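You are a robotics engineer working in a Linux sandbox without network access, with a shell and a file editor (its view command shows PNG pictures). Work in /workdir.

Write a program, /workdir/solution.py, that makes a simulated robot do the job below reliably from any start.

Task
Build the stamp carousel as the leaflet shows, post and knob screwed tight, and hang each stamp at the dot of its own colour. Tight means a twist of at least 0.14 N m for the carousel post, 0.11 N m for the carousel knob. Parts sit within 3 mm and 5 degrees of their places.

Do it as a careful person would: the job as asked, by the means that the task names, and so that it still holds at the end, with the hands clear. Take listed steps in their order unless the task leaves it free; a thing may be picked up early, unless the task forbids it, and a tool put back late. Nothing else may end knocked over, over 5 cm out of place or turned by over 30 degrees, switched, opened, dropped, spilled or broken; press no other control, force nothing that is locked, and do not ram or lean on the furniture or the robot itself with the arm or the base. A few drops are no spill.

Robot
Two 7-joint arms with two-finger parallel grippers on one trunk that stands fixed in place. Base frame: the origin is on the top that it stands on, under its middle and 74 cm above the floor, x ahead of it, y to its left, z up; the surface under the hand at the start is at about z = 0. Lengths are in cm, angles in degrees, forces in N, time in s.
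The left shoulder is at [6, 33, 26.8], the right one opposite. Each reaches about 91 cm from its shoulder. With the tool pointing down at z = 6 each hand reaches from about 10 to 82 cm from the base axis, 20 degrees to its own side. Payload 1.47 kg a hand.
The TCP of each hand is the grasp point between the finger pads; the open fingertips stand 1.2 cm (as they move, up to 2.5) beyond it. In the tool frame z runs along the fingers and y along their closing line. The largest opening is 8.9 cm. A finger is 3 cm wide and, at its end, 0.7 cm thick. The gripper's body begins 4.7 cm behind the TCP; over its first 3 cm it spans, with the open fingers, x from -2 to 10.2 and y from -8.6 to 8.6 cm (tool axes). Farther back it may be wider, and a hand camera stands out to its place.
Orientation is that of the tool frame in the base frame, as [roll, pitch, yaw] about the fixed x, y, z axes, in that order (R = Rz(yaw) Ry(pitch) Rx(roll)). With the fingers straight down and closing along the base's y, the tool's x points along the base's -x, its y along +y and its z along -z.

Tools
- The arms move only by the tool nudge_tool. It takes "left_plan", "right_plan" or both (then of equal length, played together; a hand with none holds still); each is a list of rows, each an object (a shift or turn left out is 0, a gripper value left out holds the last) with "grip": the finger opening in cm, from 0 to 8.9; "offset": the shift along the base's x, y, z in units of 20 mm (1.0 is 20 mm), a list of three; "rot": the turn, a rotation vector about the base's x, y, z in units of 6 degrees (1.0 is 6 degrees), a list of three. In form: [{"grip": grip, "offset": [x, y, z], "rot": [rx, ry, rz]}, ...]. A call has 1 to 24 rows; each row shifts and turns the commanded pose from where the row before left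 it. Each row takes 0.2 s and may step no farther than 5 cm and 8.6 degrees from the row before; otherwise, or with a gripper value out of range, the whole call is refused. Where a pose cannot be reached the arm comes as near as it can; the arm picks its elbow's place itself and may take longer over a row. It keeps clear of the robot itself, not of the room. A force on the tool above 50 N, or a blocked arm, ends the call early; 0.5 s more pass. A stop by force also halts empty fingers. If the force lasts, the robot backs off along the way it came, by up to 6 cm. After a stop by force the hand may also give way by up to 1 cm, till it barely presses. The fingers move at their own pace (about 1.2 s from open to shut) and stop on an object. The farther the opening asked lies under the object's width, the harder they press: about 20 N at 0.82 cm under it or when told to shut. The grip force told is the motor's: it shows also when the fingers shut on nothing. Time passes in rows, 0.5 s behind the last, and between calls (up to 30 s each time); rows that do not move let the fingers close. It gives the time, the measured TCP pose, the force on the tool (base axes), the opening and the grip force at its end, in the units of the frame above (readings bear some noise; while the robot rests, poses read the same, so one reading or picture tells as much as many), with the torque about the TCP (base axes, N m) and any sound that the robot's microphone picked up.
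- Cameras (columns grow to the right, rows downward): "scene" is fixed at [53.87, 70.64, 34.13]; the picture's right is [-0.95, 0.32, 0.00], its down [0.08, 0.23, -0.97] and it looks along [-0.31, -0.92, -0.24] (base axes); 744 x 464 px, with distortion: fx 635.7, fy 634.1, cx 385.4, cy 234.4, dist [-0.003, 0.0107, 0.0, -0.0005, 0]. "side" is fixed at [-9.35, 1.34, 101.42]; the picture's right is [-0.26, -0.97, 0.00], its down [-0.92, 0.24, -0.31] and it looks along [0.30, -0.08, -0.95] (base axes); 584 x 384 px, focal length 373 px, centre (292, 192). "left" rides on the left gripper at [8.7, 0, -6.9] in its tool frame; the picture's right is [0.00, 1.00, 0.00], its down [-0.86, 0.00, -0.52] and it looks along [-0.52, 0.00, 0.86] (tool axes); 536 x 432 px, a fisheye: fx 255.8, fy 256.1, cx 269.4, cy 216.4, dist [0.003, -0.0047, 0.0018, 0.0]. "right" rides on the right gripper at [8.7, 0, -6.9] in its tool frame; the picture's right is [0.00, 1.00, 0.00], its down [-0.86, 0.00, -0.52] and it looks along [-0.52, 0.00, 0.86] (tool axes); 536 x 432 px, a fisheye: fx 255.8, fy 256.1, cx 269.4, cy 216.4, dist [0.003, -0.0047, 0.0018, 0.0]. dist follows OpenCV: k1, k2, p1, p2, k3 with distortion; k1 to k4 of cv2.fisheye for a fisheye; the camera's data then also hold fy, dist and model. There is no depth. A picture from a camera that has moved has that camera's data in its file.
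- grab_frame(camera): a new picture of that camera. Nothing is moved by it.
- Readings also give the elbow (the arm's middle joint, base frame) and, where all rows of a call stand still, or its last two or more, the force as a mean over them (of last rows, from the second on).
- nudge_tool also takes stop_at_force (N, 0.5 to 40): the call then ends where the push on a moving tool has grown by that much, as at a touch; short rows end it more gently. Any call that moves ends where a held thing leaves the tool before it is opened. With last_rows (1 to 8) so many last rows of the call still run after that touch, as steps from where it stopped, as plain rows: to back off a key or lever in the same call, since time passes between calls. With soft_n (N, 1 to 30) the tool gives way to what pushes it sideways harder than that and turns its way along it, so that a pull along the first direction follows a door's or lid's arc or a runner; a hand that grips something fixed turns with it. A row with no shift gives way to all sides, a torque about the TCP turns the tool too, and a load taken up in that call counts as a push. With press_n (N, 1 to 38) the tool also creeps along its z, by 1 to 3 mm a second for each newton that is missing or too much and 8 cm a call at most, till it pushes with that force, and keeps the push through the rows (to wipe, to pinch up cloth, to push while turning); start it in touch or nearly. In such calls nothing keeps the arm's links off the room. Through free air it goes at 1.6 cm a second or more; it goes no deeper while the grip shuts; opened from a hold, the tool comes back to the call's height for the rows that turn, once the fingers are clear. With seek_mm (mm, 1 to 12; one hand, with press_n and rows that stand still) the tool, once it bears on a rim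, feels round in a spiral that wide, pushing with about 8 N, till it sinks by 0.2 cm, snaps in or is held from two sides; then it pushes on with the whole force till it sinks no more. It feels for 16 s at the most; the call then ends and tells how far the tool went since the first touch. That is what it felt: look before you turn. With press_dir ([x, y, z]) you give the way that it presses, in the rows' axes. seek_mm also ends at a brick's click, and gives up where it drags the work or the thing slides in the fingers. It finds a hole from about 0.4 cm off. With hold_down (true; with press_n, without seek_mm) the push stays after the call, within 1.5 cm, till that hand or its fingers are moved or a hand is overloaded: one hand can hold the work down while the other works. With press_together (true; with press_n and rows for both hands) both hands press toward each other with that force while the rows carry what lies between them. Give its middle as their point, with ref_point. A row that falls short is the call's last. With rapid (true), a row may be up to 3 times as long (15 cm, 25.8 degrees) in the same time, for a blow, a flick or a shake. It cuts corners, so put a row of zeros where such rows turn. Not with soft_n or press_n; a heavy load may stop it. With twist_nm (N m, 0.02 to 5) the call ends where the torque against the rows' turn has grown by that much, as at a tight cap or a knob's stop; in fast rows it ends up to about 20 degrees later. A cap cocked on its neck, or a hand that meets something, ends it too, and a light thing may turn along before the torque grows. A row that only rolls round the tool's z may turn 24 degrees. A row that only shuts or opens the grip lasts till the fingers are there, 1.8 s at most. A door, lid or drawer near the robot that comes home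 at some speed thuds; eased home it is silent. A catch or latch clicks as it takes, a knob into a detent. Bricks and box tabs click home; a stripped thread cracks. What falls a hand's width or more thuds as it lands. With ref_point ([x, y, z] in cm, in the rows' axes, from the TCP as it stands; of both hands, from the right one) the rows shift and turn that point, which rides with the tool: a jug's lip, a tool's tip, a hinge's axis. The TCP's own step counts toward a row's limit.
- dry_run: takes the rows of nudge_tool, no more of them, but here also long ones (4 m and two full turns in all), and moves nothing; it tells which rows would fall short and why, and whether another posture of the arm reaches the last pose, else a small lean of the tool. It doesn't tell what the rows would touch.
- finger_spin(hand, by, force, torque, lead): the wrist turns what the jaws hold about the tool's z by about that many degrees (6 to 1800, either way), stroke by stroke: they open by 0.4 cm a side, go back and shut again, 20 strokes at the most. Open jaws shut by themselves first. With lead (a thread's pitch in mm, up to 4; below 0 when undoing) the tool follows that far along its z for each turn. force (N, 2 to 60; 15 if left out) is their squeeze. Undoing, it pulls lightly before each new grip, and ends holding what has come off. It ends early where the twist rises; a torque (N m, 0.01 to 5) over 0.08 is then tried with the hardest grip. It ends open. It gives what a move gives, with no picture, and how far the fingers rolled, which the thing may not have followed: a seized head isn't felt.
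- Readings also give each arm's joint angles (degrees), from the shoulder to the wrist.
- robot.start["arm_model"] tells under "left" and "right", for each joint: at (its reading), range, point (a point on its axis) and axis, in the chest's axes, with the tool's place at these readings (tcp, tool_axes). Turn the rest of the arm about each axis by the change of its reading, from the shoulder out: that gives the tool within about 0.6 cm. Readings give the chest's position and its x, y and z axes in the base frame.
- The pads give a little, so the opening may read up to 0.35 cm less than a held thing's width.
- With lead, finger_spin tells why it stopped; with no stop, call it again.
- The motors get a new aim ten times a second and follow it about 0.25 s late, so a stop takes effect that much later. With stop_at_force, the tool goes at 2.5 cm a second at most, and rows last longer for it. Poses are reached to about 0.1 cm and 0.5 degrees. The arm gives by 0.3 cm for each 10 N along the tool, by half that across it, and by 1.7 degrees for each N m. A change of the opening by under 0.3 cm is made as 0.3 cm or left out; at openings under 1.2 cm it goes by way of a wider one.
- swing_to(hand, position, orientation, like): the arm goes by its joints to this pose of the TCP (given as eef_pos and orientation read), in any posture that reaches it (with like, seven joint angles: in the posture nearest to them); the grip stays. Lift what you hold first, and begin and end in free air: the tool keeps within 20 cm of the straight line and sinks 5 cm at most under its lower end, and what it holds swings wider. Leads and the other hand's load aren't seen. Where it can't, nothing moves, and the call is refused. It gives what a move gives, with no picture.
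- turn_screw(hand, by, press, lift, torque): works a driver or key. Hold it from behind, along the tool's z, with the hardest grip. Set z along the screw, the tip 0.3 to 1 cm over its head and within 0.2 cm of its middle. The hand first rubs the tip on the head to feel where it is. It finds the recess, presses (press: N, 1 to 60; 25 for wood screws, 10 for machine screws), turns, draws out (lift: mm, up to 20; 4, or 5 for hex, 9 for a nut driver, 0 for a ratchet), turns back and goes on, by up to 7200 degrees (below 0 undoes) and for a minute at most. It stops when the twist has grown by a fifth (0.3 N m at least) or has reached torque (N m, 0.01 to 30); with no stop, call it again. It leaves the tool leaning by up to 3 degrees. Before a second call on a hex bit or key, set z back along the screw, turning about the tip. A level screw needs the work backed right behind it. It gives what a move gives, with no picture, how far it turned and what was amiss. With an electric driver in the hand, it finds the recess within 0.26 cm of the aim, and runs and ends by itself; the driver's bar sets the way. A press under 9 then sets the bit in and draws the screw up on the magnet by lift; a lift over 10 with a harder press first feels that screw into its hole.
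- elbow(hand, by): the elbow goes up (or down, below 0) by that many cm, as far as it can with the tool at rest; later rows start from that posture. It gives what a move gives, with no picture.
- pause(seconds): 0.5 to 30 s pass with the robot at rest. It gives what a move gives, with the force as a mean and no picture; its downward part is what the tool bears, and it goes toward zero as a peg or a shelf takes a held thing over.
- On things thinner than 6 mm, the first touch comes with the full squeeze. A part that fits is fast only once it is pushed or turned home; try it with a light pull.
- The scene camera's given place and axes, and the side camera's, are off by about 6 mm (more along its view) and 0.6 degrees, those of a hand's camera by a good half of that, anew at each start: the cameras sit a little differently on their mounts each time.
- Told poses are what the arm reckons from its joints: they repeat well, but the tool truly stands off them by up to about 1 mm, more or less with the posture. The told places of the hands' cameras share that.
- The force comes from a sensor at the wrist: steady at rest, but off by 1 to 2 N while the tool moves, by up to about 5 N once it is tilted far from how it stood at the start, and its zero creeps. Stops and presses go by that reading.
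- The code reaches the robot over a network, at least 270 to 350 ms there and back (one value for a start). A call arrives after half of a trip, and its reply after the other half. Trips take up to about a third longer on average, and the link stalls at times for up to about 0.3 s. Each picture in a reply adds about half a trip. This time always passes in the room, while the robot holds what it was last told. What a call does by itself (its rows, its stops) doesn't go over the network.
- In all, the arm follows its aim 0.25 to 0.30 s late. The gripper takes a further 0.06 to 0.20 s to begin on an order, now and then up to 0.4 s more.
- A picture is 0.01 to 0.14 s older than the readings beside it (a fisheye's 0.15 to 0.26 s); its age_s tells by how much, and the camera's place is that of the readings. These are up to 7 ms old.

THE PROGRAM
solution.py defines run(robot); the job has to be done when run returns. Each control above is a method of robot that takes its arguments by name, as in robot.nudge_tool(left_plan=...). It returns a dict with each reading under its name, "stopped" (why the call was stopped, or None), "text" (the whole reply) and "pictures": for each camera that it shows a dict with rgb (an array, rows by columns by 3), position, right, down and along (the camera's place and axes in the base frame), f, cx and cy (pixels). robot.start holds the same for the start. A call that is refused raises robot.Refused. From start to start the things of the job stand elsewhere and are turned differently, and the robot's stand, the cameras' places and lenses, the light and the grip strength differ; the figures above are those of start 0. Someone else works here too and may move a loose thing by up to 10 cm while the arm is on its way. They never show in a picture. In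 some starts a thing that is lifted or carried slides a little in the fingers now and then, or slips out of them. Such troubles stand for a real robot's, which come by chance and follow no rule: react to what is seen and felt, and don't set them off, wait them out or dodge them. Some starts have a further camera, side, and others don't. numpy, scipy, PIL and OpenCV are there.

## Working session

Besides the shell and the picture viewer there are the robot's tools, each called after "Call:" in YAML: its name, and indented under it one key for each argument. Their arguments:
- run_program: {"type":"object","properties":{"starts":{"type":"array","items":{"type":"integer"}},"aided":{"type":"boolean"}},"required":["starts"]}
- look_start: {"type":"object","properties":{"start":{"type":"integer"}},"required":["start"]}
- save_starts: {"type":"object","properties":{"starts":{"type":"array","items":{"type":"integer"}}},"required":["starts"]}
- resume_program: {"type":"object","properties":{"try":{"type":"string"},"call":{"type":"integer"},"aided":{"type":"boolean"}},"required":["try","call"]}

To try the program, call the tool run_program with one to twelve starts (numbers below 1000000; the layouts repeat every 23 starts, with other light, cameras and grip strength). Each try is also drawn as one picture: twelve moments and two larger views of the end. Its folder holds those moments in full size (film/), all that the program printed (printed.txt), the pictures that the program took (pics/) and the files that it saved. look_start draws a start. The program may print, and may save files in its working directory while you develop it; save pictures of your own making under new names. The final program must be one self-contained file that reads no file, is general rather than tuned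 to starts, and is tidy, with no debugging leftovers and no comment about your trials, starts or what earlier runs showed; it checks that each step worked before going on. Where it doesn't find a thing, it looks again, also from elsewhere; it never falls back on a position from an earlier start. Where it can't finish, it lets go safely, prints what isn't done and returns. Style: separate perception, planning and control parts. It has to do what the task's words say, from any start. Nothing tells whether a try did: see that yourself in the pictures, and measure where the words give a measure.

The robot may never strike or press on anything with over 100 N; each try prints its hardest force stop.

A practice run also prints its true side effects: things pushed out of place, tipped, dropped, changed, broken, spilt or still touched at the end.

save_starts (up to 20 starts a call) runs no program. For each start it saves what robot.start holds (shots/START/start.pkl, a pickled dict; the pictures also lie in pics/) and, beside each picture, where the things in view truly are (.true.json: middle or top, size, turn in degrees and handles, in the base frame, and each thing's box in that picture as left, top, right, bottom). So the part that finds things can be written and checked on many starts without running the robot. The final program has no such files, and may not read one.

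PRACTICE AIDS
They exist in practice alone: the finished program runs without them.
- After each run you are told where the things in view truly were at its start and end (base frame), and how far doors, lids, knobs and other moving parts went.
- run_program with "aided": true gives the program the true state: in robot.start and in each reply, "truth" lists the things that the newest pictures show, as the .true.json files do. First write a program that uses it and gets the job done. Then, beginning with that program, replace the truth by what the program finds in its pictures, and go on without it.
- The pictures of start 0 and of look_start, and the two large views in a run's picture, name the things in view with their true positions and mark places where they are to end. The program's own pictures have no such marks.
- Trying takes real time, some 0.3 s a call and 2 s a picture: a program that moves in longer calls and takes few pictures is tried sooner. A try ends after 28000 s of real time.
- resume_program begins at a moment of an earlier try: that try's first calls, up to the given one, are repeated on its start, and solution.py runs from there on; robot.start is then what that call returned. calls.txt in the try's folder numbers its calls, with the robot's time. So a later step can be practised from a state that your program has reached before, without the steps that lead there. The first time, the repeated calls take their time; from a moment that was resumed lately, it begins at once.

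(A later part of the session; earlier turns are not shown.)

```bash
cd /workdir && ls && ls src dev runs && wc -l src/*.py dev/*.py
```

```text
dev
pics
runs
shots
solution.py
src
start0
v
dev:
am.py
build.py
cal0.pkl
cal1.py
cam.py
carve.py
ctl.py
e.py
exp1.py
feas.py
kin.py
kin0.py
map.py
mont.py
ovl.py
pv.py
sheet.py
sheet2.py
sol.py
truths.txt

runs:
003_start0
004_start0
005_start0
006_start0
007_start0
008_start0
009_start0
010_start0
011_start0
012_start0
013_start0
014_start0

src:
00_head.py
08_solids.py
10_kit.py
12_robot.py
20_camera.py
24_fit.py
50_kin.py
52_world.py
    97 src/00_head.py
   121 src/08_solids.py
     9 src/10_kit.py
    59 src/12_robot.py
    63 src/20_camera.py
   101 src/24_fit.py
    82 src/50_kin.py
   186 src/52_world.py
     1 dev/am.py
     8 dev/build.py
    37 dev/cal1.py
    66 dev/cam.py
    32 dev/carve.py
    30 dev/ctl.py
    25 dev/e.py
    82 dev/exp1.py
    33 dev/feas.py
    24 dev/kin.py
    11 dev/kin0.py
    16 dev/map.py
    14 dev/mont.py
    28 dev/ovl.py
    56 dev/pv.py
     8 dev/sheet.py
    10 dev/sheet2.py
   846 dev/sol.py
  2045 total
```

```bash
cd /workdir && cat src/00_head.py src/08_solids.py src/10_kit.py src/12_robot.py
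```

```text
"""Builds the stamp carousel as its leaflet shows.

Lengths are in cm, angles in degrees and forces in N, all in the base frame
unless a name says otherwise. The file has five parts: the shapes of the kit
and the robot, perception, planning, control, and the job itself.
"""
import functools
import itertools
from dataclasses import dataclass, field, replace

import cv2
import numpy as np
from scipy import ndimage
from scipy.optimize import least_squares, linear_sum_assignment
from scipy.spatial.transform import Rotation

UP = np.array([0.0, 0.0, 1.0])


class Trouble(Exception):
    """A step did not work out; the message says what was seen or felt."""


def unit(v):
    v = np.asarray(v, float)
    return v / np.maximum(np.linalg.norm(v, axis=-1, keepdims=True), 1e-12)


def norm(v):
    return np.linalg.norm(v, axis=-1)


def turn(axis, angle):
    return Rotation.from_rotvec(unit(axis) * angle, degrees=True).as_matrix()


def rotvec(rot):
    return Rotation.from_matrix(rot).as_rotvec(degrees=True)


def heading(angle):
    a = np.radians(angle)
    return np.stack([np.cos(a), np.sin(a), np.zeros_like(a)], -1)


def azimuth(v):
    return float(np.degrees(np.arctan2(v[1], v[0])))


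def wrap(angle, period=360.0):
    return (angle + period / 2) % period - period / 2


def angle_between(a, b):
    return float(np.degrees(np.arccos(np.clip(unit(a) @ unit(b), -1, 1))))


@dataclass(frozen=True)
class Pose:
    """A rigid frame: its origin and its axes (the columns of rot)."""
    pos: np.ndarray
    rot: np.ndarray = field(default_factory=lambda: np.eye(3))

    @staticmethod
    def upright(x, y, z=0.0, yaw=0.0):
        return Pose(np.array([x, y, z], float), turn(UP, yaw))

    def __matmul__(self, other):
        return Pose(self.pos + self.rot @ other.pos, self.rot @ other.rot)

    def __call__(self, points):
        return np.asarray(points, float) @ self.rot.T + self.pos

    def inverse(self):
        return Pose(-self.rot.T @ self.pos, self.rot.T)

    def shifted(self, by):
        return Pose(self.pos + by, self.rot)

    def turned(self, rot, about):
        return Pose(about + rot @ (self.pos - about), rot @ self.rot)

    def toward(self, other, share):
        step = Rotation.from_rotvec(rotvec(other.rot @ self.rot.T) * share, degrees=True)
        return Pose(self.pos + share * (other.pos - self.pos), step.as_matrix() @ self.rot)

    @property
    def axis(self):
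        return self.rot[:, 2]

    @property
    def yaw(self):
        return azimuth(self.rot[:, 0])

    @property
    def tilt(self):
        return angle_between(self.axis, UP)
# =============================================================================
# Shapes
# =============================================================================

EDGE_SPACING = 0.25


class Solid:
    """A piece of a part that can be drawn in outline and can hide what lies behind it."""
    low = high = np.zeros(3)

    def contains(self, points):
        return np.zeros(points.shape[:-1], bool)

    def hides(self, points, eye):
        ray = eye - points + 1e-9
        a, b = (self.low - points) / ray, (self.high - points) / ray
        enter, leave = np.minimum(a, b).max(1).clip(0), np.maximum(a, b).min(1).clip(None, 1)
        hit = enter < leave
        if hit.any():
            t = enter[hit, None] + (leave - enter)[hit, None] * np.linspace(0.03, 0.97, 14)
            hit[hit] = self.contains(points[hit, None] + t[..., None] * ray[hit, None]).any(1)
        return hit


def spaced(a, b, spacing=EDGE_SPACING):
    count = max(1, round(norm(b - a) / spacing))
    return a + (np.arange(count)[:, None] + 0.5) / count * (b - a)


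def across(points, tangents, outward, eye):
    """Outward directions that are square to an edge and to the line of sight."""
    normals = unit(np.cross(tangents, eye - points))
    return normals * np.sign((normals * outward).sum(-1, keepdims=True))


class Lathe(Solid):
    """A turned piece round the z axis, given by (radius, height) corners from the bottom up."""

    def __init__(self, *corners):
        self.profile = np.array([(0, corners[0][1]), *corners, (0, corners[-1][1])], float)
        step = np.diff(self.profile, axis=0)
        self.normals = unit(step[:, ::-1] * (1, -1))
        radius = self.profile[:, 0].max()
        self.low = np.array([-radius, -radius, corners[0][1]])
        self.high = np.array([radius, radius, corners[-1][1]])

    def contains(self, points):
        r, z = self.profile.T
        return norm(points[..., :2]) < np.interp(points[..., 2], z + 1e-6 * np.arange(len(z)), r)

    def outline(self, eye):
        away, bearing = max(norm(eye[:2]), 1e-6), azimuth(eye)
        found = []
        for a, b, (nr, nz) in zip(self.profile, self.profile[1:], self.normals):
            cosine = (nr * a[0] + nz * (a[1] - eye[2])) / (nr * away + 1e-9)
            if abs(cosine) < 1:
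                for angle in np.degrees(np.arccos(cosine)) * np.array([-1, 1]):
                    out, rz = heading(bearing + angle), spaced(a, b, 1.4 * EDGE_SPACING)
                    found.append((rz[:, :1] * out + rz[:, 1:] * UP, np.tile(nr * out + nz * UP, (len(rz), 1))))
        for (r, z), below, above in zip(self.profile[1:], self.normals, self.normals[1:]):
            if below[0] * above[1] > below[1] * above[0]:
                out = heading(np.arange(0, 360, min(30, np.degrees(EDGE_SPACING / r))))
                points = r * out + z * UP
                faces = [n[0] * out + n[1] * UP for n in (below, above)]
                facing = [(face * (eye - points)).sum(1, keepdims=True) for face in faces]
                rim = (facing[0] * facing[1] < 0)[:, 0]
                normals = unit(faces[0] * abs(facing[1]) + faces[1] * abs(facing[0]))
                found.append((points[rim], normals[rim]))
        return tuple(np.vstack(column) for column in zip(*found))


class Prism(Solid):
    """An upright piece whose plan is a polygon, with its corners given anticlockwise."""
    GRAIN = 0.05

    def __init__(self, corners, bottom, top):
        self.corners = np.column_stack([corners, np.zeros(len(corners))])
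        self.low, self.high = self.corners.min(0) + bottom * UP, self.corners.max(0) + top * UP
        cells = np.round((self.corners - self.low)[:, :2] / self.GRAIN).astype(np.int32)
        self._plan = cv2.fillPoly(np.zeros(cells.max(0)[::-1] + 2, np.uint8), [cells], 1) > 0
        following = np.roll(self.corners, -1, 0)
        self._ways = unit(following - self.corners)
        edges = [spaced(a, b) for a, b in zip(self.corners, following)]
        self._points = np.vstack(edges)
        self._tangents = np.repeat(self._ways, [len(edge) for edge in edges], 0)

    def contains(self, points):
        cells = np.round((points - self.low)[..., :2] / self.GRAIN).astype(int)
        return self._plan[cells[..., 1], cells[..., 0]]

    def outline(self, eye):
        outward = np.cross(self._tangents, UP)
        front = (outward * (eye - self._points)).sum(1) > 0
        found = [(self._points[~front] + self.high[2] * UP, self._tangents[~front], outward[~front] + UP),
                 (self._points[front] + self.low[2] * UP, self._tangents[front], outward[front] - UP)]
        if self.high[2] - self.low[2] > 2 * EDGE_SPACING:
            found.append((self._points[front] + self.high[2] * UP, self._tangents[front], outward[front] - UP))
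            sides = np.cross(self._ways, UP)
            for corner, before, after in zip(self.corners, np.roll(sides, 1, 0), sides):
                if (before @ (eye - corner)) * (after @ (eye - corner)) < 0:
                    points = spaced(corner + self.low[2] * UP, corner + self.high[2] * UP)
                    found.append((points, points * 0 + UP, points * 0 + before + after))
        points, tangents, outward = (np.vstack(column) for column in zip(*found))
        return points, across(points, tangents, outward, eye)


class Circles(Solid):
    """Level circles on an upper face: dots and the mouths of holes."""

    def __init__(self, centres, radius):
        out = heading(np.arange(0, 360, min(30, np.degrees(EDGE_SPACING / radius))))
        self._points = np.vstack([np.add(centre, radius * out) for centre in centres]) + 0.02 * UP
        self._outward = np.tile(out, (len(centres), 1))

    def outline(self, eye):
        return self._points, across(self._points, np.cross(UP, self._outward), self._outward, eye)


def rectangle(length, width):
    return np.array([(-1, -1), (1, -1), (1, 1), (-1, 1)]) * (length / 2, width / 2)
class Shape:
    """A part of the kit. It stands on z = 0 with its axis along z."""

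    def __init__(self, name, *solids):
        self.name, self.solids = name, solids
        self.height = max(solid.high[2] for solid in solids)

    def outline(self, eye):
        return tuple(np.vstack(column) for column in zip(*(solid.outline(eye) for solid in self.solids)))
# Capsules round the links of the left arm, from its shoulder with all joints
# at zero: link, two ends, radius. The right arm is its mirror image.
LINK_CAPSULES = [
    (0, (0, 0, -25), (0, 0, -11), 4.8), (1, (0, 0, -10), (0, 3, -1), 4.9),
    (2, (0, -7, 0), (0, -7, 11.5), 4.9), (2, (0, -3.5, 11.5), (0, 0, 11.5), 4.8),
    (2, (0, 0, 15), (0, 0, 19), 4.8), (3, (1, 0, 22), (5.25, -2.5, 29.3), 4.7),
    (4, (5.25, 7, 29.3), (-2.5, 7, 38.5), 4.7), (4, (-2.5, 3.5, 38.5), (-2.5, 0, 38.5), 4.7),
    (4, (-2.5, 0, 42), (-2.5, 0, 49), 4.7), (5, (-2.5, 1, 51), (-2.5, 6, 62), 3.9),
    (6, (-2.5, 5, 63.5), (-2.5, -2, 63.5), 4.3), (6, (-6.3, 0, 63.5), (-10.1, 0, 63.5), 4.3),
    (6, (-10.1, 0, 67), (-10.1, 0, 70.5), 4.4)]
MAST_CAPSULES = [((0, 0, 1), (0, 0, 6), 4.9), ((5.3, 0, 10.5), (-7, 0, 10.5), 3.0),
                 ((0, 0, 11), (-19, 0, 85), 2.3)]
HEADROOM = 75.0
TOOL_DOWN = np.diag([-1.0, 1.0, -1.0])
CAMERA_AT = np.array([8.7, 0.0, -6.9])
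CAMERA_LEAN = 31.0
WIDE_OPEN = 8.9
HAND_PLAN = Pose(np.zeros(3), np.roll(np.eye(3), 1, 0))


def beads(a, b, radius, spacing=3.0):
    """Spheres (x, y, z, radius) that fill a capsule."""
    count = int(np.ceil(norm(np.subtract(b, a)) / spacing)) + 1
    return np.column_stack([np.linspace(a, b, count), np.full(count, radius)])


def fingertip(gap):
    """How far the fingertips stand beyond the TCP at this opening."""
    return np.sqrt(5.5 ** 2 - (gap / 2 - 0.9) ** 2) - 3.0


def hand_spheres(gap):
    """Spheres round the gripper and its camera, in the tool frame."""
    tip, half = fingertip(gap), gap / 2
    side = [(x, half + 0.4, tip - back, 0.5) for x in (-1.1, 0, 1.1) for back in (0.5, 1.6, 2.8)]
    side += [(x, half + 1.2, tip - 4.6, 1.0) for x in (-0.7, 0.7)]
    side += [(0, half + 2.7, tip - 6.1, 1.0), (0, 4.7 + 0.34 * gap, -4.5 - 0.25 * gap, 1.0),
             (0, 3.1, -6.8, 2.3), (0, 2.4, -10, 2.9), (0, 1.5, -13.3, 3.6)]
    middle = [(0, 0, -6.8, 2.3), (0, 0, -10, 2.9), (-4.4, 0, -9.8, 2.1), (-4.4, 0, -11.4, 2.1),
              (9.2, 0, -8.5, 2.1), (6.8, 0, -10.4, 1.0), (4.8, 0, -11.9, 1.0)]
    return np.vstack([side, np.multiply(side, (1, -1, 1, 1)), middle])


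def placed(spheres, pose):
    return np.column_stack([pose(spheres[:, :3]), spheres[:, 3]])


@functools.lru_cache(maxsize=64)
def hand_solids(gap):
    """What the hand hides from its camera, as prisms in the frame HAND_PLAN."""
    tip, half = fingertip(gap), gap / 2 - 0.05
    finger = np.array([(half, tip + 0.1), (half, tip - 4.2), (half + 2.2, tip - 4.2), (half + 1.3, tip - 3.3),
                       (half + 1.2, tip - 1.2), (half + 0.85, tip + 0.1)])
    knuckle = np.array([(half + 0.2, tip - 4.0), (half + 0.2, tip - 6.0), (0.8, -5.5), (7.0, -7.0),
                        (5.7 + 0.36 * gap, -4.1 - 0.25 * gap), (half + 3.4, tip - 5.0), (half + 2.2, tip - 3.8)])
    solids = [Prism(rectangle(11.0, 8.0) - (0, 8.5), -2.4, 2.4)]
    for corners, depth in ((finger, 1.65), (knuckle, 1.6)):
        solids += [Prism(corners * (side, 1), -depth, depth) for side in (1, -1)]
    return solids
```

```bash
cd /workdir && cat src/20_camera.py src/24_fit.py
```

```text
# =============================================================================
# Perception
# =============================================================================

class Mount:
    """How a hand camera truly sits, counted from the place that the robot tells for it."""

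    def __init__(self):
        self.error = Pose(np.zeros(3))


class Picture:
    """One picture of a hand camera, with colours scaled so that the bare table reads one."""
    FIELD = 61.0

    def __init__(self, data, tool, gap, mount):
        axes = np.column_stack([data["right"], data["down"], data["along"]])
        self.told = Pose(np.array(data["position"], float), Rotation.from_matrix(axes).as_matrix())
        self.tool, self.gap, self.mount = tool, gap, mount
        self.focal = np.array([data["f"], data.get("fy", data["f"])], float)
        self.centre = np.array([data["cx"], data["cy"]], float)
        self.distortion = np.r_[np.array(data.get("dist", np.zeros(4)), float)[::-1], 1.0]
        self.rgb = cv2.GaussianBlur(np.asarray(data["rgb"], np.float32), (0, 0), 0.7)
        self.size = np.array(self.rgb.shape[1::-1])
        self.rgb /= self._table_colour()

    @property
    def camera(self):
        return self.told @ self.mount.error

    def _table_colour(self):
        middle = self.rgb[20:int(0.6 * self.size[1]):4, 60:-60:4].reshape(-1, 3)
        bright = middle[middle.sum(1) >= np.percentile(middle.sum(1), 45)]
        return np.median(bright, 0).clip(8)

    def project(self, points, camera=None):
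        local = (camera or self.camera).inverse()(points)
        aside = norm(local[..., :2]) + 1e-9
        angle = np.arctan2(aside, local[..., 2])
        stretch = angle * np.polyval(self.distortion, angle ** 2) / aside
        return local[..., :2] * stretch[..., None] * self.focal + self.centre

    def covers(self, pixels, border=3):
        inside = ((pixels > border) & (pixels < self.size - 1 - border)).all(-1)
        return inside & (norm((pixels - self.centre) / self.focal) < np.radians(self.FIELD))

    def sample(self, pixels, layer=None):
        layer = self.rgb if layer is None else layer
        flat = pixels.reshape(-1, 2).astype(np.float32)
        rows = np.resize(flat, (len(flat) // 1024 + 1, 1024, 2))
        values = cv2.remap(layer, rows, None, cv2.INTER_LINEAR, borderMode=cv2.BORDER_REPLICATE)
        return values.reshape(-1, *layer.shape[2:])[:len(flat)].reshape(*pixels.shape[:-1], *layer.shape[2:])

    def shows(self, points, things=()):
        """Which points are in the picture and behind neither the hand nor one of the things."""
        eye = self.camera.pos
        seen = self.covers(self.project(points))
        for solids, pose in [(hand_solids(self.gap), self.tool @ HAND_PLAN)] + [
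                (thing.shape.solids, thing.pose) for thing in things]:
            local = pose.inverse()
            for solid in solids:
                seen[seen] = ~solid.hides(local(points[seen]), local(eye))
        return seen
@dataclass(frozen=True)
class Thing:
    """A shape at a pose, and the share of its outline that pictures bore out."""
    shape: Shape
    pose: Pose
    support: float = 0.0

    def at(self, pose):
        return Thing(self.shape, pose)


class Trace:
    """The outline of a thing as one picture should show it, and the edges that lie near it."""
    FAINT = 0.035

    def __init__(self, thing, picture, others, reach):
        eye = picture.camera.pos
        points, normals = thing.shape.outline(thing.pose.inverse()(eye))
        points, normals = thing.pose(points), normals @ thing.pose.rot.T
        seen = picture.shows(points + 0.06 * normals, [thing]) & picture.shows(points, others)
        self.picture, self.points, normals = picture, points[seen], normals[seen]
        self.pixels = picture.project(self.points)
        along = unit(picture.project(self.points + 0.02 * unit(np.cross(normals, eye - self.points))) - self.pixels)
        self.normals = along[:, ::-1] * (1, -1)
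        self.reach = int(np.ceil(reach)) + 1
        steps = np.arange(-self.reach - 1, self.reach + 2)[:, None, None]
        strip = picture.sample(self.pixels[:, None, None] + steps * self.normals[:, None, None]
                               + np.array([-1.2, 0, 1.2])[:, None] * along[:, None, None])
        line = strip.mean(2)
        self.slope = norm(line[:, 2:] - line[:, :-2]) / 2
        askew = norm(strip[:, 1:-1, 2] - strip[:, 1:-1, 0]) / 2.4
        contrast = (self.slope - 0.6 * askew).clip(0) / (line[:, 1:-1].mean(2) + 0.25)
        self.strength = contrast ** 2 / (contrast ** 2 + self.FAINT ** 2)

    def shifts(self, moved, camera=None):
        """How far the outline would move across itself, in pixels."""
        return ((self.picture.project(moved, camera) - self.pixels) * self.normals).sum(-1)

    def edges(self, doubt):
        """For each point the offset of its likeliest edge, and how much that edge counts."""
        before, here, after = self.slope[:, :-2], self.slope[:, 1:-1], self.slope[:, 2:]
        offsets = (np.arange(1 - self.reach, self.reach)
                   + (0.5 * (before - after) / np.minimum(before - 2 * here + after, -1e-6)).clip(-0.5, 0.5))
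        weight = ((here >= before) & (here >= after)) * self.strength[:, 1:-1] * np.exp(-0.5 * (offsets / doubt) ** 2)
        best = (weight * np.sqrt(here)).argmax(1)[:, None]
        return tuple(np.take_along_axis(a, best, 1)[:, 0] for a in (offsets, weight))


def displaced(frame, step):
    """The motion given by a shift and a turn (six numbers) in the frame's own axes."""
    return frame @ Pose(step[:3], Rotation.from_rotvec(step[3:], degrees=True).as_matrix()) @ frame.inverse()


def sensitivity(traces, frame):
    """Pixels of outline shift for each of the six ways of displacing a thing."""
    steps = 0.01 * np.eye(6)
    return np.vstack([np.column_stack([trace.shifts(displaced(frame, step)(trace.points)) / 0.01 for step in steps])
                      for trace in traces])


def best_vote(traces, jacobian, span, rng):
    """The displacement within the span that lays most of the outline on edges."""
    count = {1: 100, 2: 900, 3: 2500}.get(np.count_nonzero(span), 4000)
    steps = rng.uniform(-1, 1, (count, 6)) * span
    steps[0] = 0
    reach = traces[0].reach
    strength = np.vstack([trace.strength * np.sqrt(trace.slope / ndimage.maximum_filter1d(trace.slope + 1e-6, 5, 1))
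                          for trace in traces])
    strength = ndimage.gaussian_filter1d(strength, 0.3 + reach / 14, 1) - 0.5 * ndimage.uniform_filter1d(strength, 9, 1)
    some = rng.permutation(len(strength))[:500]
    offsets = np.round(steps @ jacobian[some].T).astype(int).clip(-reach, reach) + reach
    return steps[strength[some, offsets].mean(1).argmax()]


def fit(thing, pictures, span, frame=None, others=()):
    """Move a thing till its outline lies on the pictures' edges.

    span tells how far it may be off along and about the three axes of the frame,
    which is the thing's own unless another is given.
    """
    rng, span = np.random.default_rng(0), np.array(span, float)
    frame, total = frame or thing.pose, np.zeros(6)
    reach = 2.0
    for share, doubt in ((0, 0), (1, 0), (0.3, 0), (0, 1.5), (0, 1.0), (0, 0.8), (0, 0.8)):
        traces = [Trace(thing, picture, others, max(reach * share, 3)) for picture in pictures]
        if sum(len(trace.points) for trace in traces) < 12:
            return Thing(thing.shape, thing.pose)
        jacobian = sensitivity(traces, frame)
        if doubt:
            offsets, weight = (np.concatenate(column) for column in zip(*(trace.edges(doubt) for trace in traces)))
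            prior = np.diag(4 / (span + 1e-6) ** 2)
            step = np.linalg.solve(jacobian.T * weight @ jacobian + prior,
                                   jacobian.T @ (weight * offsets) - prior @ total)
        elif share:
            step = best_vote(traces, jacobian, span * share, rng)
        else:
            reach = min(40.0, np.percentile(norm(jacobian * span), 90))
            continue
        motion = displaced(frame, step)
        thing, frame, total = thing.at(motion @ thing.pose), motion @ frame, total + step
    return Thing(thing.shape, thing.pose, float(weight.mean()))
```

```bash
cd /workdir && cat src/50_kin.py src/52_world.py
```

```text
# =============================================================================
# Planning
# =============================================================================

class Chain:
    """Kinematics of one arm; every method works on many postures at once."""

    def __init__(self, model, chest):
        points, axes = np.array(model["point"], float), unit(model["axis"])
        tcp, tool = np.array(model["tcp"], float), np.array(model["tool_axes"], float)
        for i, reading in enumerate(model["at"]):
            back = turn(axes[i], -reading)
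            points[i + 1:] = (points[i + 1:] - points[i]) @ back.T + points[i]
            axes[i + 1:] = axes[i + 1:] @ back.T
            tcp, tool = back @ (tcp - points[i]) + points[i], tool @ back.T
        self.points, self.axes, self.tcp = points + chest, axes, tcp + chest
        self.tool = Rotation.from_matrix(tool.T).as_matrix()
        self.low, self.high = np.array(model["range"], float).T
        self.shoulder = self.points[0]
        self._skew = np.array([np.cross(np.eye(3), axis) for axis in axes])
        mirror = np.array([1, np.sign(self.shoulder[1]), 1])
        parts = [(link, beads(self.shoulder + mirror * a, self.shoulder + mirror * b, radius))
                 for link, a, b, radius in LINK_CAPSULES]
        self.sphere_link = np.concatenate([[link] * len(s) for link, s in parts])
        self.spheres = np.vstack([s for _, s in parts])

    def _links(self, q):
        q = np.radians(np.atleast_2d(q))
        rot, pos = np.empty((len(q), 8, 3, 3)), np.zeros((len(q), 8, 3))
        rot[:, 0] = np.eye(3)
        for i, k in enumerate(self._skew):
            a = q[:, i, None, None]
            rot[:, i + 1] = rot[:, i] @ (np.eye(3) + np.sin(a) * k + (1 - np.cos(a)) * (k @ k))
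            pos[:, i + 1] = pos[:, i] + (rot[:, i] - rot[:, i + 1]) @ self.points[i]
        return rot, pos

    def pose(self, q):
        rot, pos = self._links(q)
        return Pose(rot[0, 7] @ self.tcp + pos[0, 7], rot[0, 7] @ self.tool)

    def bodies(self, q, tool_spheres):
        """Centres of the links' spheres and of the tool's spheres."""
        rot, pos = self._links(q)
        link = self.sphere_link
        arm = np.einsum("nkij,kj->nki", rot[:, link], self.spheres[:, :3]) + pos[:, link]
        local = tool_spheres[:, :3] @ self.tool.T + self.tcp
        return arm, local @ rot[:, 7].transpose(0, 2, 1) + pos[:, 7, None]

    def solve(self, q, pos, rot, rounds=24):
        """Postures near q that put the tool at (pos, rot), and which of them truly do."""
        q, lever = np.array(np.atleast_2d(q), float), 20.0
        for left in range(rounds, -1, -1):
            link_rot, link_pos = self._links(q)
            tcp = link_rot[:, 7] @ self.tcp + link_pos[:, 7]
            off = rot @ (link_rot[:, 7] @ self.tool).transpose(0, 2, 1)
            twist = Rotation.from_matrix(off).as_rotvec()
            error = np.hstack([pos - tcp, lever * twist])
            if left == 0 or norm(error).max() < 0.01:
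                break
            axes = np.einsum("nkij,kj->nki", link_rot[:, :7], self.axes)
            pivots = np.einsum("nkij,kj->nki", link_rot[:, :7], self.points) + link_pos[:, :7]
            jac = np.concatenate([np.cross(axes, tcp[:, None] - pivots), lever * axes], 2)
            gram = jac.transpose(0, 2, 1) @ jac + 0.5 * np.eye(6)
            step = (jac @ np.linalg.solve(gram, error[..., None]))[..., 0]
            step *= np.minimum(1, 0.6 / np.abs(step).max(1, keepdims=True).clip(1e-9))
            q = wrap(q + np.degrees(step))
        return q, norm(error) < 0.05

    def slack(self, q):
        """Degrees between each posture and the nearest end of a joint's range."""
        return np.minimum(q - self.low, self.high - q).min(-1)

    def seeds(self, target, count, rng):
        """Varied elbow-up postures that face the target."""
        sign = self.axes[0, 2]
        bearing = azimuth(target - self.shoulder)
        swivel = rng.uniform(-110, 110, count)
        flipped = rng.random(count) < 0.3
        return wrap(np.column_stack([
            sign * bearing + swivel, rng.uniform(-45, 45, count), -swivel,
            rng.uniform(70, 160, count), np.where(flipped, 180, 0) + rng.uniform(-50, 50, count),
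            np.where(flipped, -1, 1) * rng.uniform(15, 80, count), rng.uniform(-180, 180, count)]))
class Obstacles:
    """Distances from points to the room and to the things that stand in it."""

    def __init__(self, room, cylinders, spheres):
        self.room = room
        self.cylinders = np.reshape(cylinders, (-1, 5))
        self.spheres = np.vstack([spheres] + [beads(*capsule, 2.0) for capsule in MAST_CAPSULES])

    def to_room(self, points):
        return self.room.distance(points)

    def to_robot(self, points):
        return sphere_distance(points, self.spheres)

    def to_things(self, points):
        """The table and the parts, each a stack of upright cylinders (x, y, low, high, radius)."""
        distance = points[..., 2].copy()
        near = distance < 32.0
        if len(self.cylinders) and near.any():
            p, c = points[near][:, None], self.cylinders
            out = np.hypot(p[..., 0] - c[:, 0], p[..., 1] - c[:, 1]) - c[:, 4]
            over = np.maximum(c[:, 2] - p[..., 2], p[..., 2] - c[:, 3])
            each = np.hypot(out.clip(0), over.clip(0)) + np.maximum(out, over).clip(None, 0)
            distance[near] = np.minimum(distance[near], each.min(1))
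        return distance


def sphere_distance(points, spheres):
    """Distance from each point to the nearest of the spheres."""
    squared = (points ** 2).sum(-1)[..., None] - 2 * points @ spheres[:, :3].T + (spheres[:, :3] ** 2).sum(1)
    return (np.sqrt(squared.clip(0)) - spheres[:, 3]).min(-1)


class Planner:
    """Finds postures and ways for one arm among given obstacles.

    All clearances are counted beyond the margins below, so zero is just acceptable.
    """
    ROOM_MARGIN = 1.5
    ROBOT_MARGIN = 0.8
    THING_MARGIN = 0.3
    JOINT_MARGIN = 7.0

    def __init__(self, chain, obstacles, tool_spheres, rng):
        self.chain, self.obstacles, self.tool, self.rng = chain, obstacles, tool_spheres, rng

    def _outer_clearance(self, centres, radii, table):
        things = self.obstacles.to_things(centres) - radii - self.THING_MARGIN
        if not table:
            things = np.where(things + radii + self.THING_MARGIN < centres[..., 2], things, np.inf)
        return np.minimum.reduce([
            things, self.obstacles.to_room(centres) - radii - self.ROOM_MARGIN,
            self.obstacles.to_robot(centres) - radii - self.ROBOT_MARGIN]).min(-1)

    def tool_clearance(self, poses):
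        """Clearance of the hand alone, which needs no posture."""
        centres = np.array([pose(self.tool[:, :3]) for pose in poses])
        column = self.chain.spheres[self.chain.sphere_link == 0]
        own = (sphere_distance(centres, column) - self.tool[:, 3]).min(-1) - self.ROBOT_MARGIN
        return np.minimum(own, self._outer_clearance(centres, self.tool[:, 3], table=False))

    def clearance(self, q, table=True):
        """Clearance of whole postures; table=False lets the hand come down to the table."""
        link, radii = self.chain.sphere_link, self.chain.spheres[:, 3]
        arm, tool = self.chain.bodies(q, self.tool)
        moving = link >= 2
        result = np.minimum(self._outer_clearance(arm[:, moving], radii[moving], True),
                            self._outer_clearance(tool, self.tool[:, 3], table))
        for near, far, far_radii in ((link <= 4, tool, self.tool[:, 3]),
                                     (link <= 2, arm[:, link >= 5], radii[link >= 5])):
            a = arm[:, near]
            squared = ((a ** 2).sum(-1)[:, :, None] + (far ** 2).sum(-1)[:, None]
                       - 2 * a @ far.transpose(0, 2, 1))
            apart = np.sqrt(squared.clip(0)) - radii[near, None] - far_radii
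            result = np.minimum(result, apart.min((1, 2)) - self.ROBOT_MARGIN)
        return result

    def postures(self, poses, now, count=40):
        """Postures for poses[0] from which the tool can go straight on through the other poses.

        Returns (cost, posture) pairs, the best first.
        """
        q = np.vstack([now, self.chain.seeds(poses[0].pos, count, self.rng)])
        first, good = self.chain.solve(q, poses[0].pos, poses[0].rot)
        first = first[good & (self.chain.slack(first) > self.JOINT_MARGIN)]
        q, room, slack = first, np.full(len(first), 5.0), self.chain.slack(first)
        strain = np.zeros(len(first))
        for pose, length in walk(poses):
            if not len(q):
                return []
            before = q
            q, good = self.chain.solve(q, pose.pos, pose.rot, rounds=6)
            room = np.minimum(room, self.clearance(q, table=False))
            slack = np.minimum(slack, self.chain.slack(q))
            strain = np.maximum(strain, np.abs(q - before).max(1) / max(length, 1.0))
            good &= (room > 0) & (slack > self.JOINT_MARGIN) & (strain < 9.0)
            first, q, room, slack, strain = (a[good] for a in (first, q, room, slack, strain))
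        if not len(q):
            return []
        elbow = self.chain.bodies(first, self.tool)[0][:, self.chain.sphere_link >= 2]
        radii = self.chain.spheres[self.chain.sphere_link >= 2, 3]
        elbow_room = (np.minimum(self.obstacles.to_room(elbow), self.obstacles.to_robot(elbow)) - radii).min(1)
        cost = (joint_distance(first, now) / 150 + (6 - elbow_room).clip(0) / 2 + (25 - slack).clip(0) / 12
                + (2 - room).clip(0) / 2 + strain / 6 + (np.abs(first[:, 1]) - 55).clip(0) / 20
                + (np.abs(first[:, 4]) - 80).clip(0) / 60)
        return [(cost[i], first[i]) for i in np.argsort(cost)]

    def _leg_is_clear(self, a, b, least):
        """Whether a swing keeps its distance; near its ends it needs no more than they have."""
        count = int(joint_distance(a, b) / 2.0) + 3
        q = np.linspace(a, b, count)
        clear = self.clearance(q)
        travelled = np.linspace(0, joint_distance(a, b), count)
        wanted = np.minimum.reduce([np.full(count, least), clear[0] - 0.2 + travelled / 12,
                                    clear[-1] - 0.2 + travelled[::-1] / 12])
        return bool((clear >= wanted).all())

    def _raised(self, q, by):
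        pose = self.chain.pose(q)
        higher, good = self.chain.solve(q, pose.pos + by * UP, pose.rot)
        fits = good[0] and self.chain.slack(higher[0]) > 2 and self.clearance(higher)[0] > 0.5
        return higher[0] if fits else q

    def way(self, start, goal, least=1.5):
        """Postures to swing through from start to goal, or None."""
        for rise in (0, 6, 12, 20):
            route = [start, self._raised(start, rise), self._raised(goal, rise), goal]
            if all(self._leg_is_clear(a, b, least) for a, b in zip(route, route[1:])):
                return self._shortened(route, least)
        trees = [[[start]], [[goal]]]
        low = np.maximum(self.chain.low + 5, np.minimum(start, goal) - 50)
        high = np.minimum(self.chain.high - 5, np.maximum(start, goal) + 50)
        samples = self.rng.uniform(low, high, (600, 7))
        for sample in samples[self.clearance(samples) > least + 1][:250]:
            joined = []
            for tree in trees:
                branch = min(tree, key=lambda branch: joint_distance(branch[-1], sample))
                reach = min(1.0, 70.0 / joint_distance(branch[-1], sample))
                for q in (sample, branch[-1] + reach / 2 * (sample - branch[-1])):
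                    if self.clearance(q)[0] > least and self._leg_is_clear(branch[-1], q, least):
                        tree.append(branch + [q])
                        joined += [tree[-1]] if q is sample else []
                        break
            if len(joined) == 2:
                return self._shortened(joined[0] + joined[1][-2::-1], least)
        return None

    def _shortened(self, route, least):
        result, i = [], 0
        while i < len(route) - 1:
            i = next(j for j in range(len(route) - 1, i, -1)
                     if j == i + 1 or self._leg_is_clear(route[i], route[j], least))
            result += self._legs(result[-1] if result else route[0], route[i])
        return result

    def _legs(self, a, b):
        """Cut a swing into legs on which the tool stays near the straight line."""
        path = np.array([self.chain.pose(q).pos for q in np.linspace(a, b, 9)])
        bow = norm(path - np.linspace(path[0], path[-1], 9)).max()
        sag = min(path[0, 2], path[-1, 2]) - path[:, 2].min()
        if bow < 13 and sag < 3:
            return [b]
        return self._legs(a, (a + b) / 2) + self._legs((a + b) / 2, b)


def joint_distance(a, b):
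    return norm((a - b) * np.array([1.0, 1.0, 0.8, 0.9, 0.6, 0.6, 0.3]))


def pose_distance(a, b):
    """Length of a straight move, with six degrees counted as one centimetre."""
    return max(norm(a.pos - b.pos), norm(rotvec(a.rot @ b.rot.T)) / 6)


def walk(poses, spacing=2.5):
    """Closely spaced poses along straight moves, each with the length of its step."""
    yield poses[0], 0.0
    for a, b in zip(poses, poses[1:]):
        count = max(1, int(np.ceil(pose_distance(a, b) / spacing)))
        for i in range(1, count + 1):
            yield a.toward(b, i / count), pose_distance(a, b) / count


def tool_rotation(camera_side, lean=0.0):
    """Fingers down with the camera toward that azimuth; a positive lean lifts the camera."""
    return turn(UP, camera_side - 180) @ turn((0, 1, 0), lean) @ TOOL_DOWN
```

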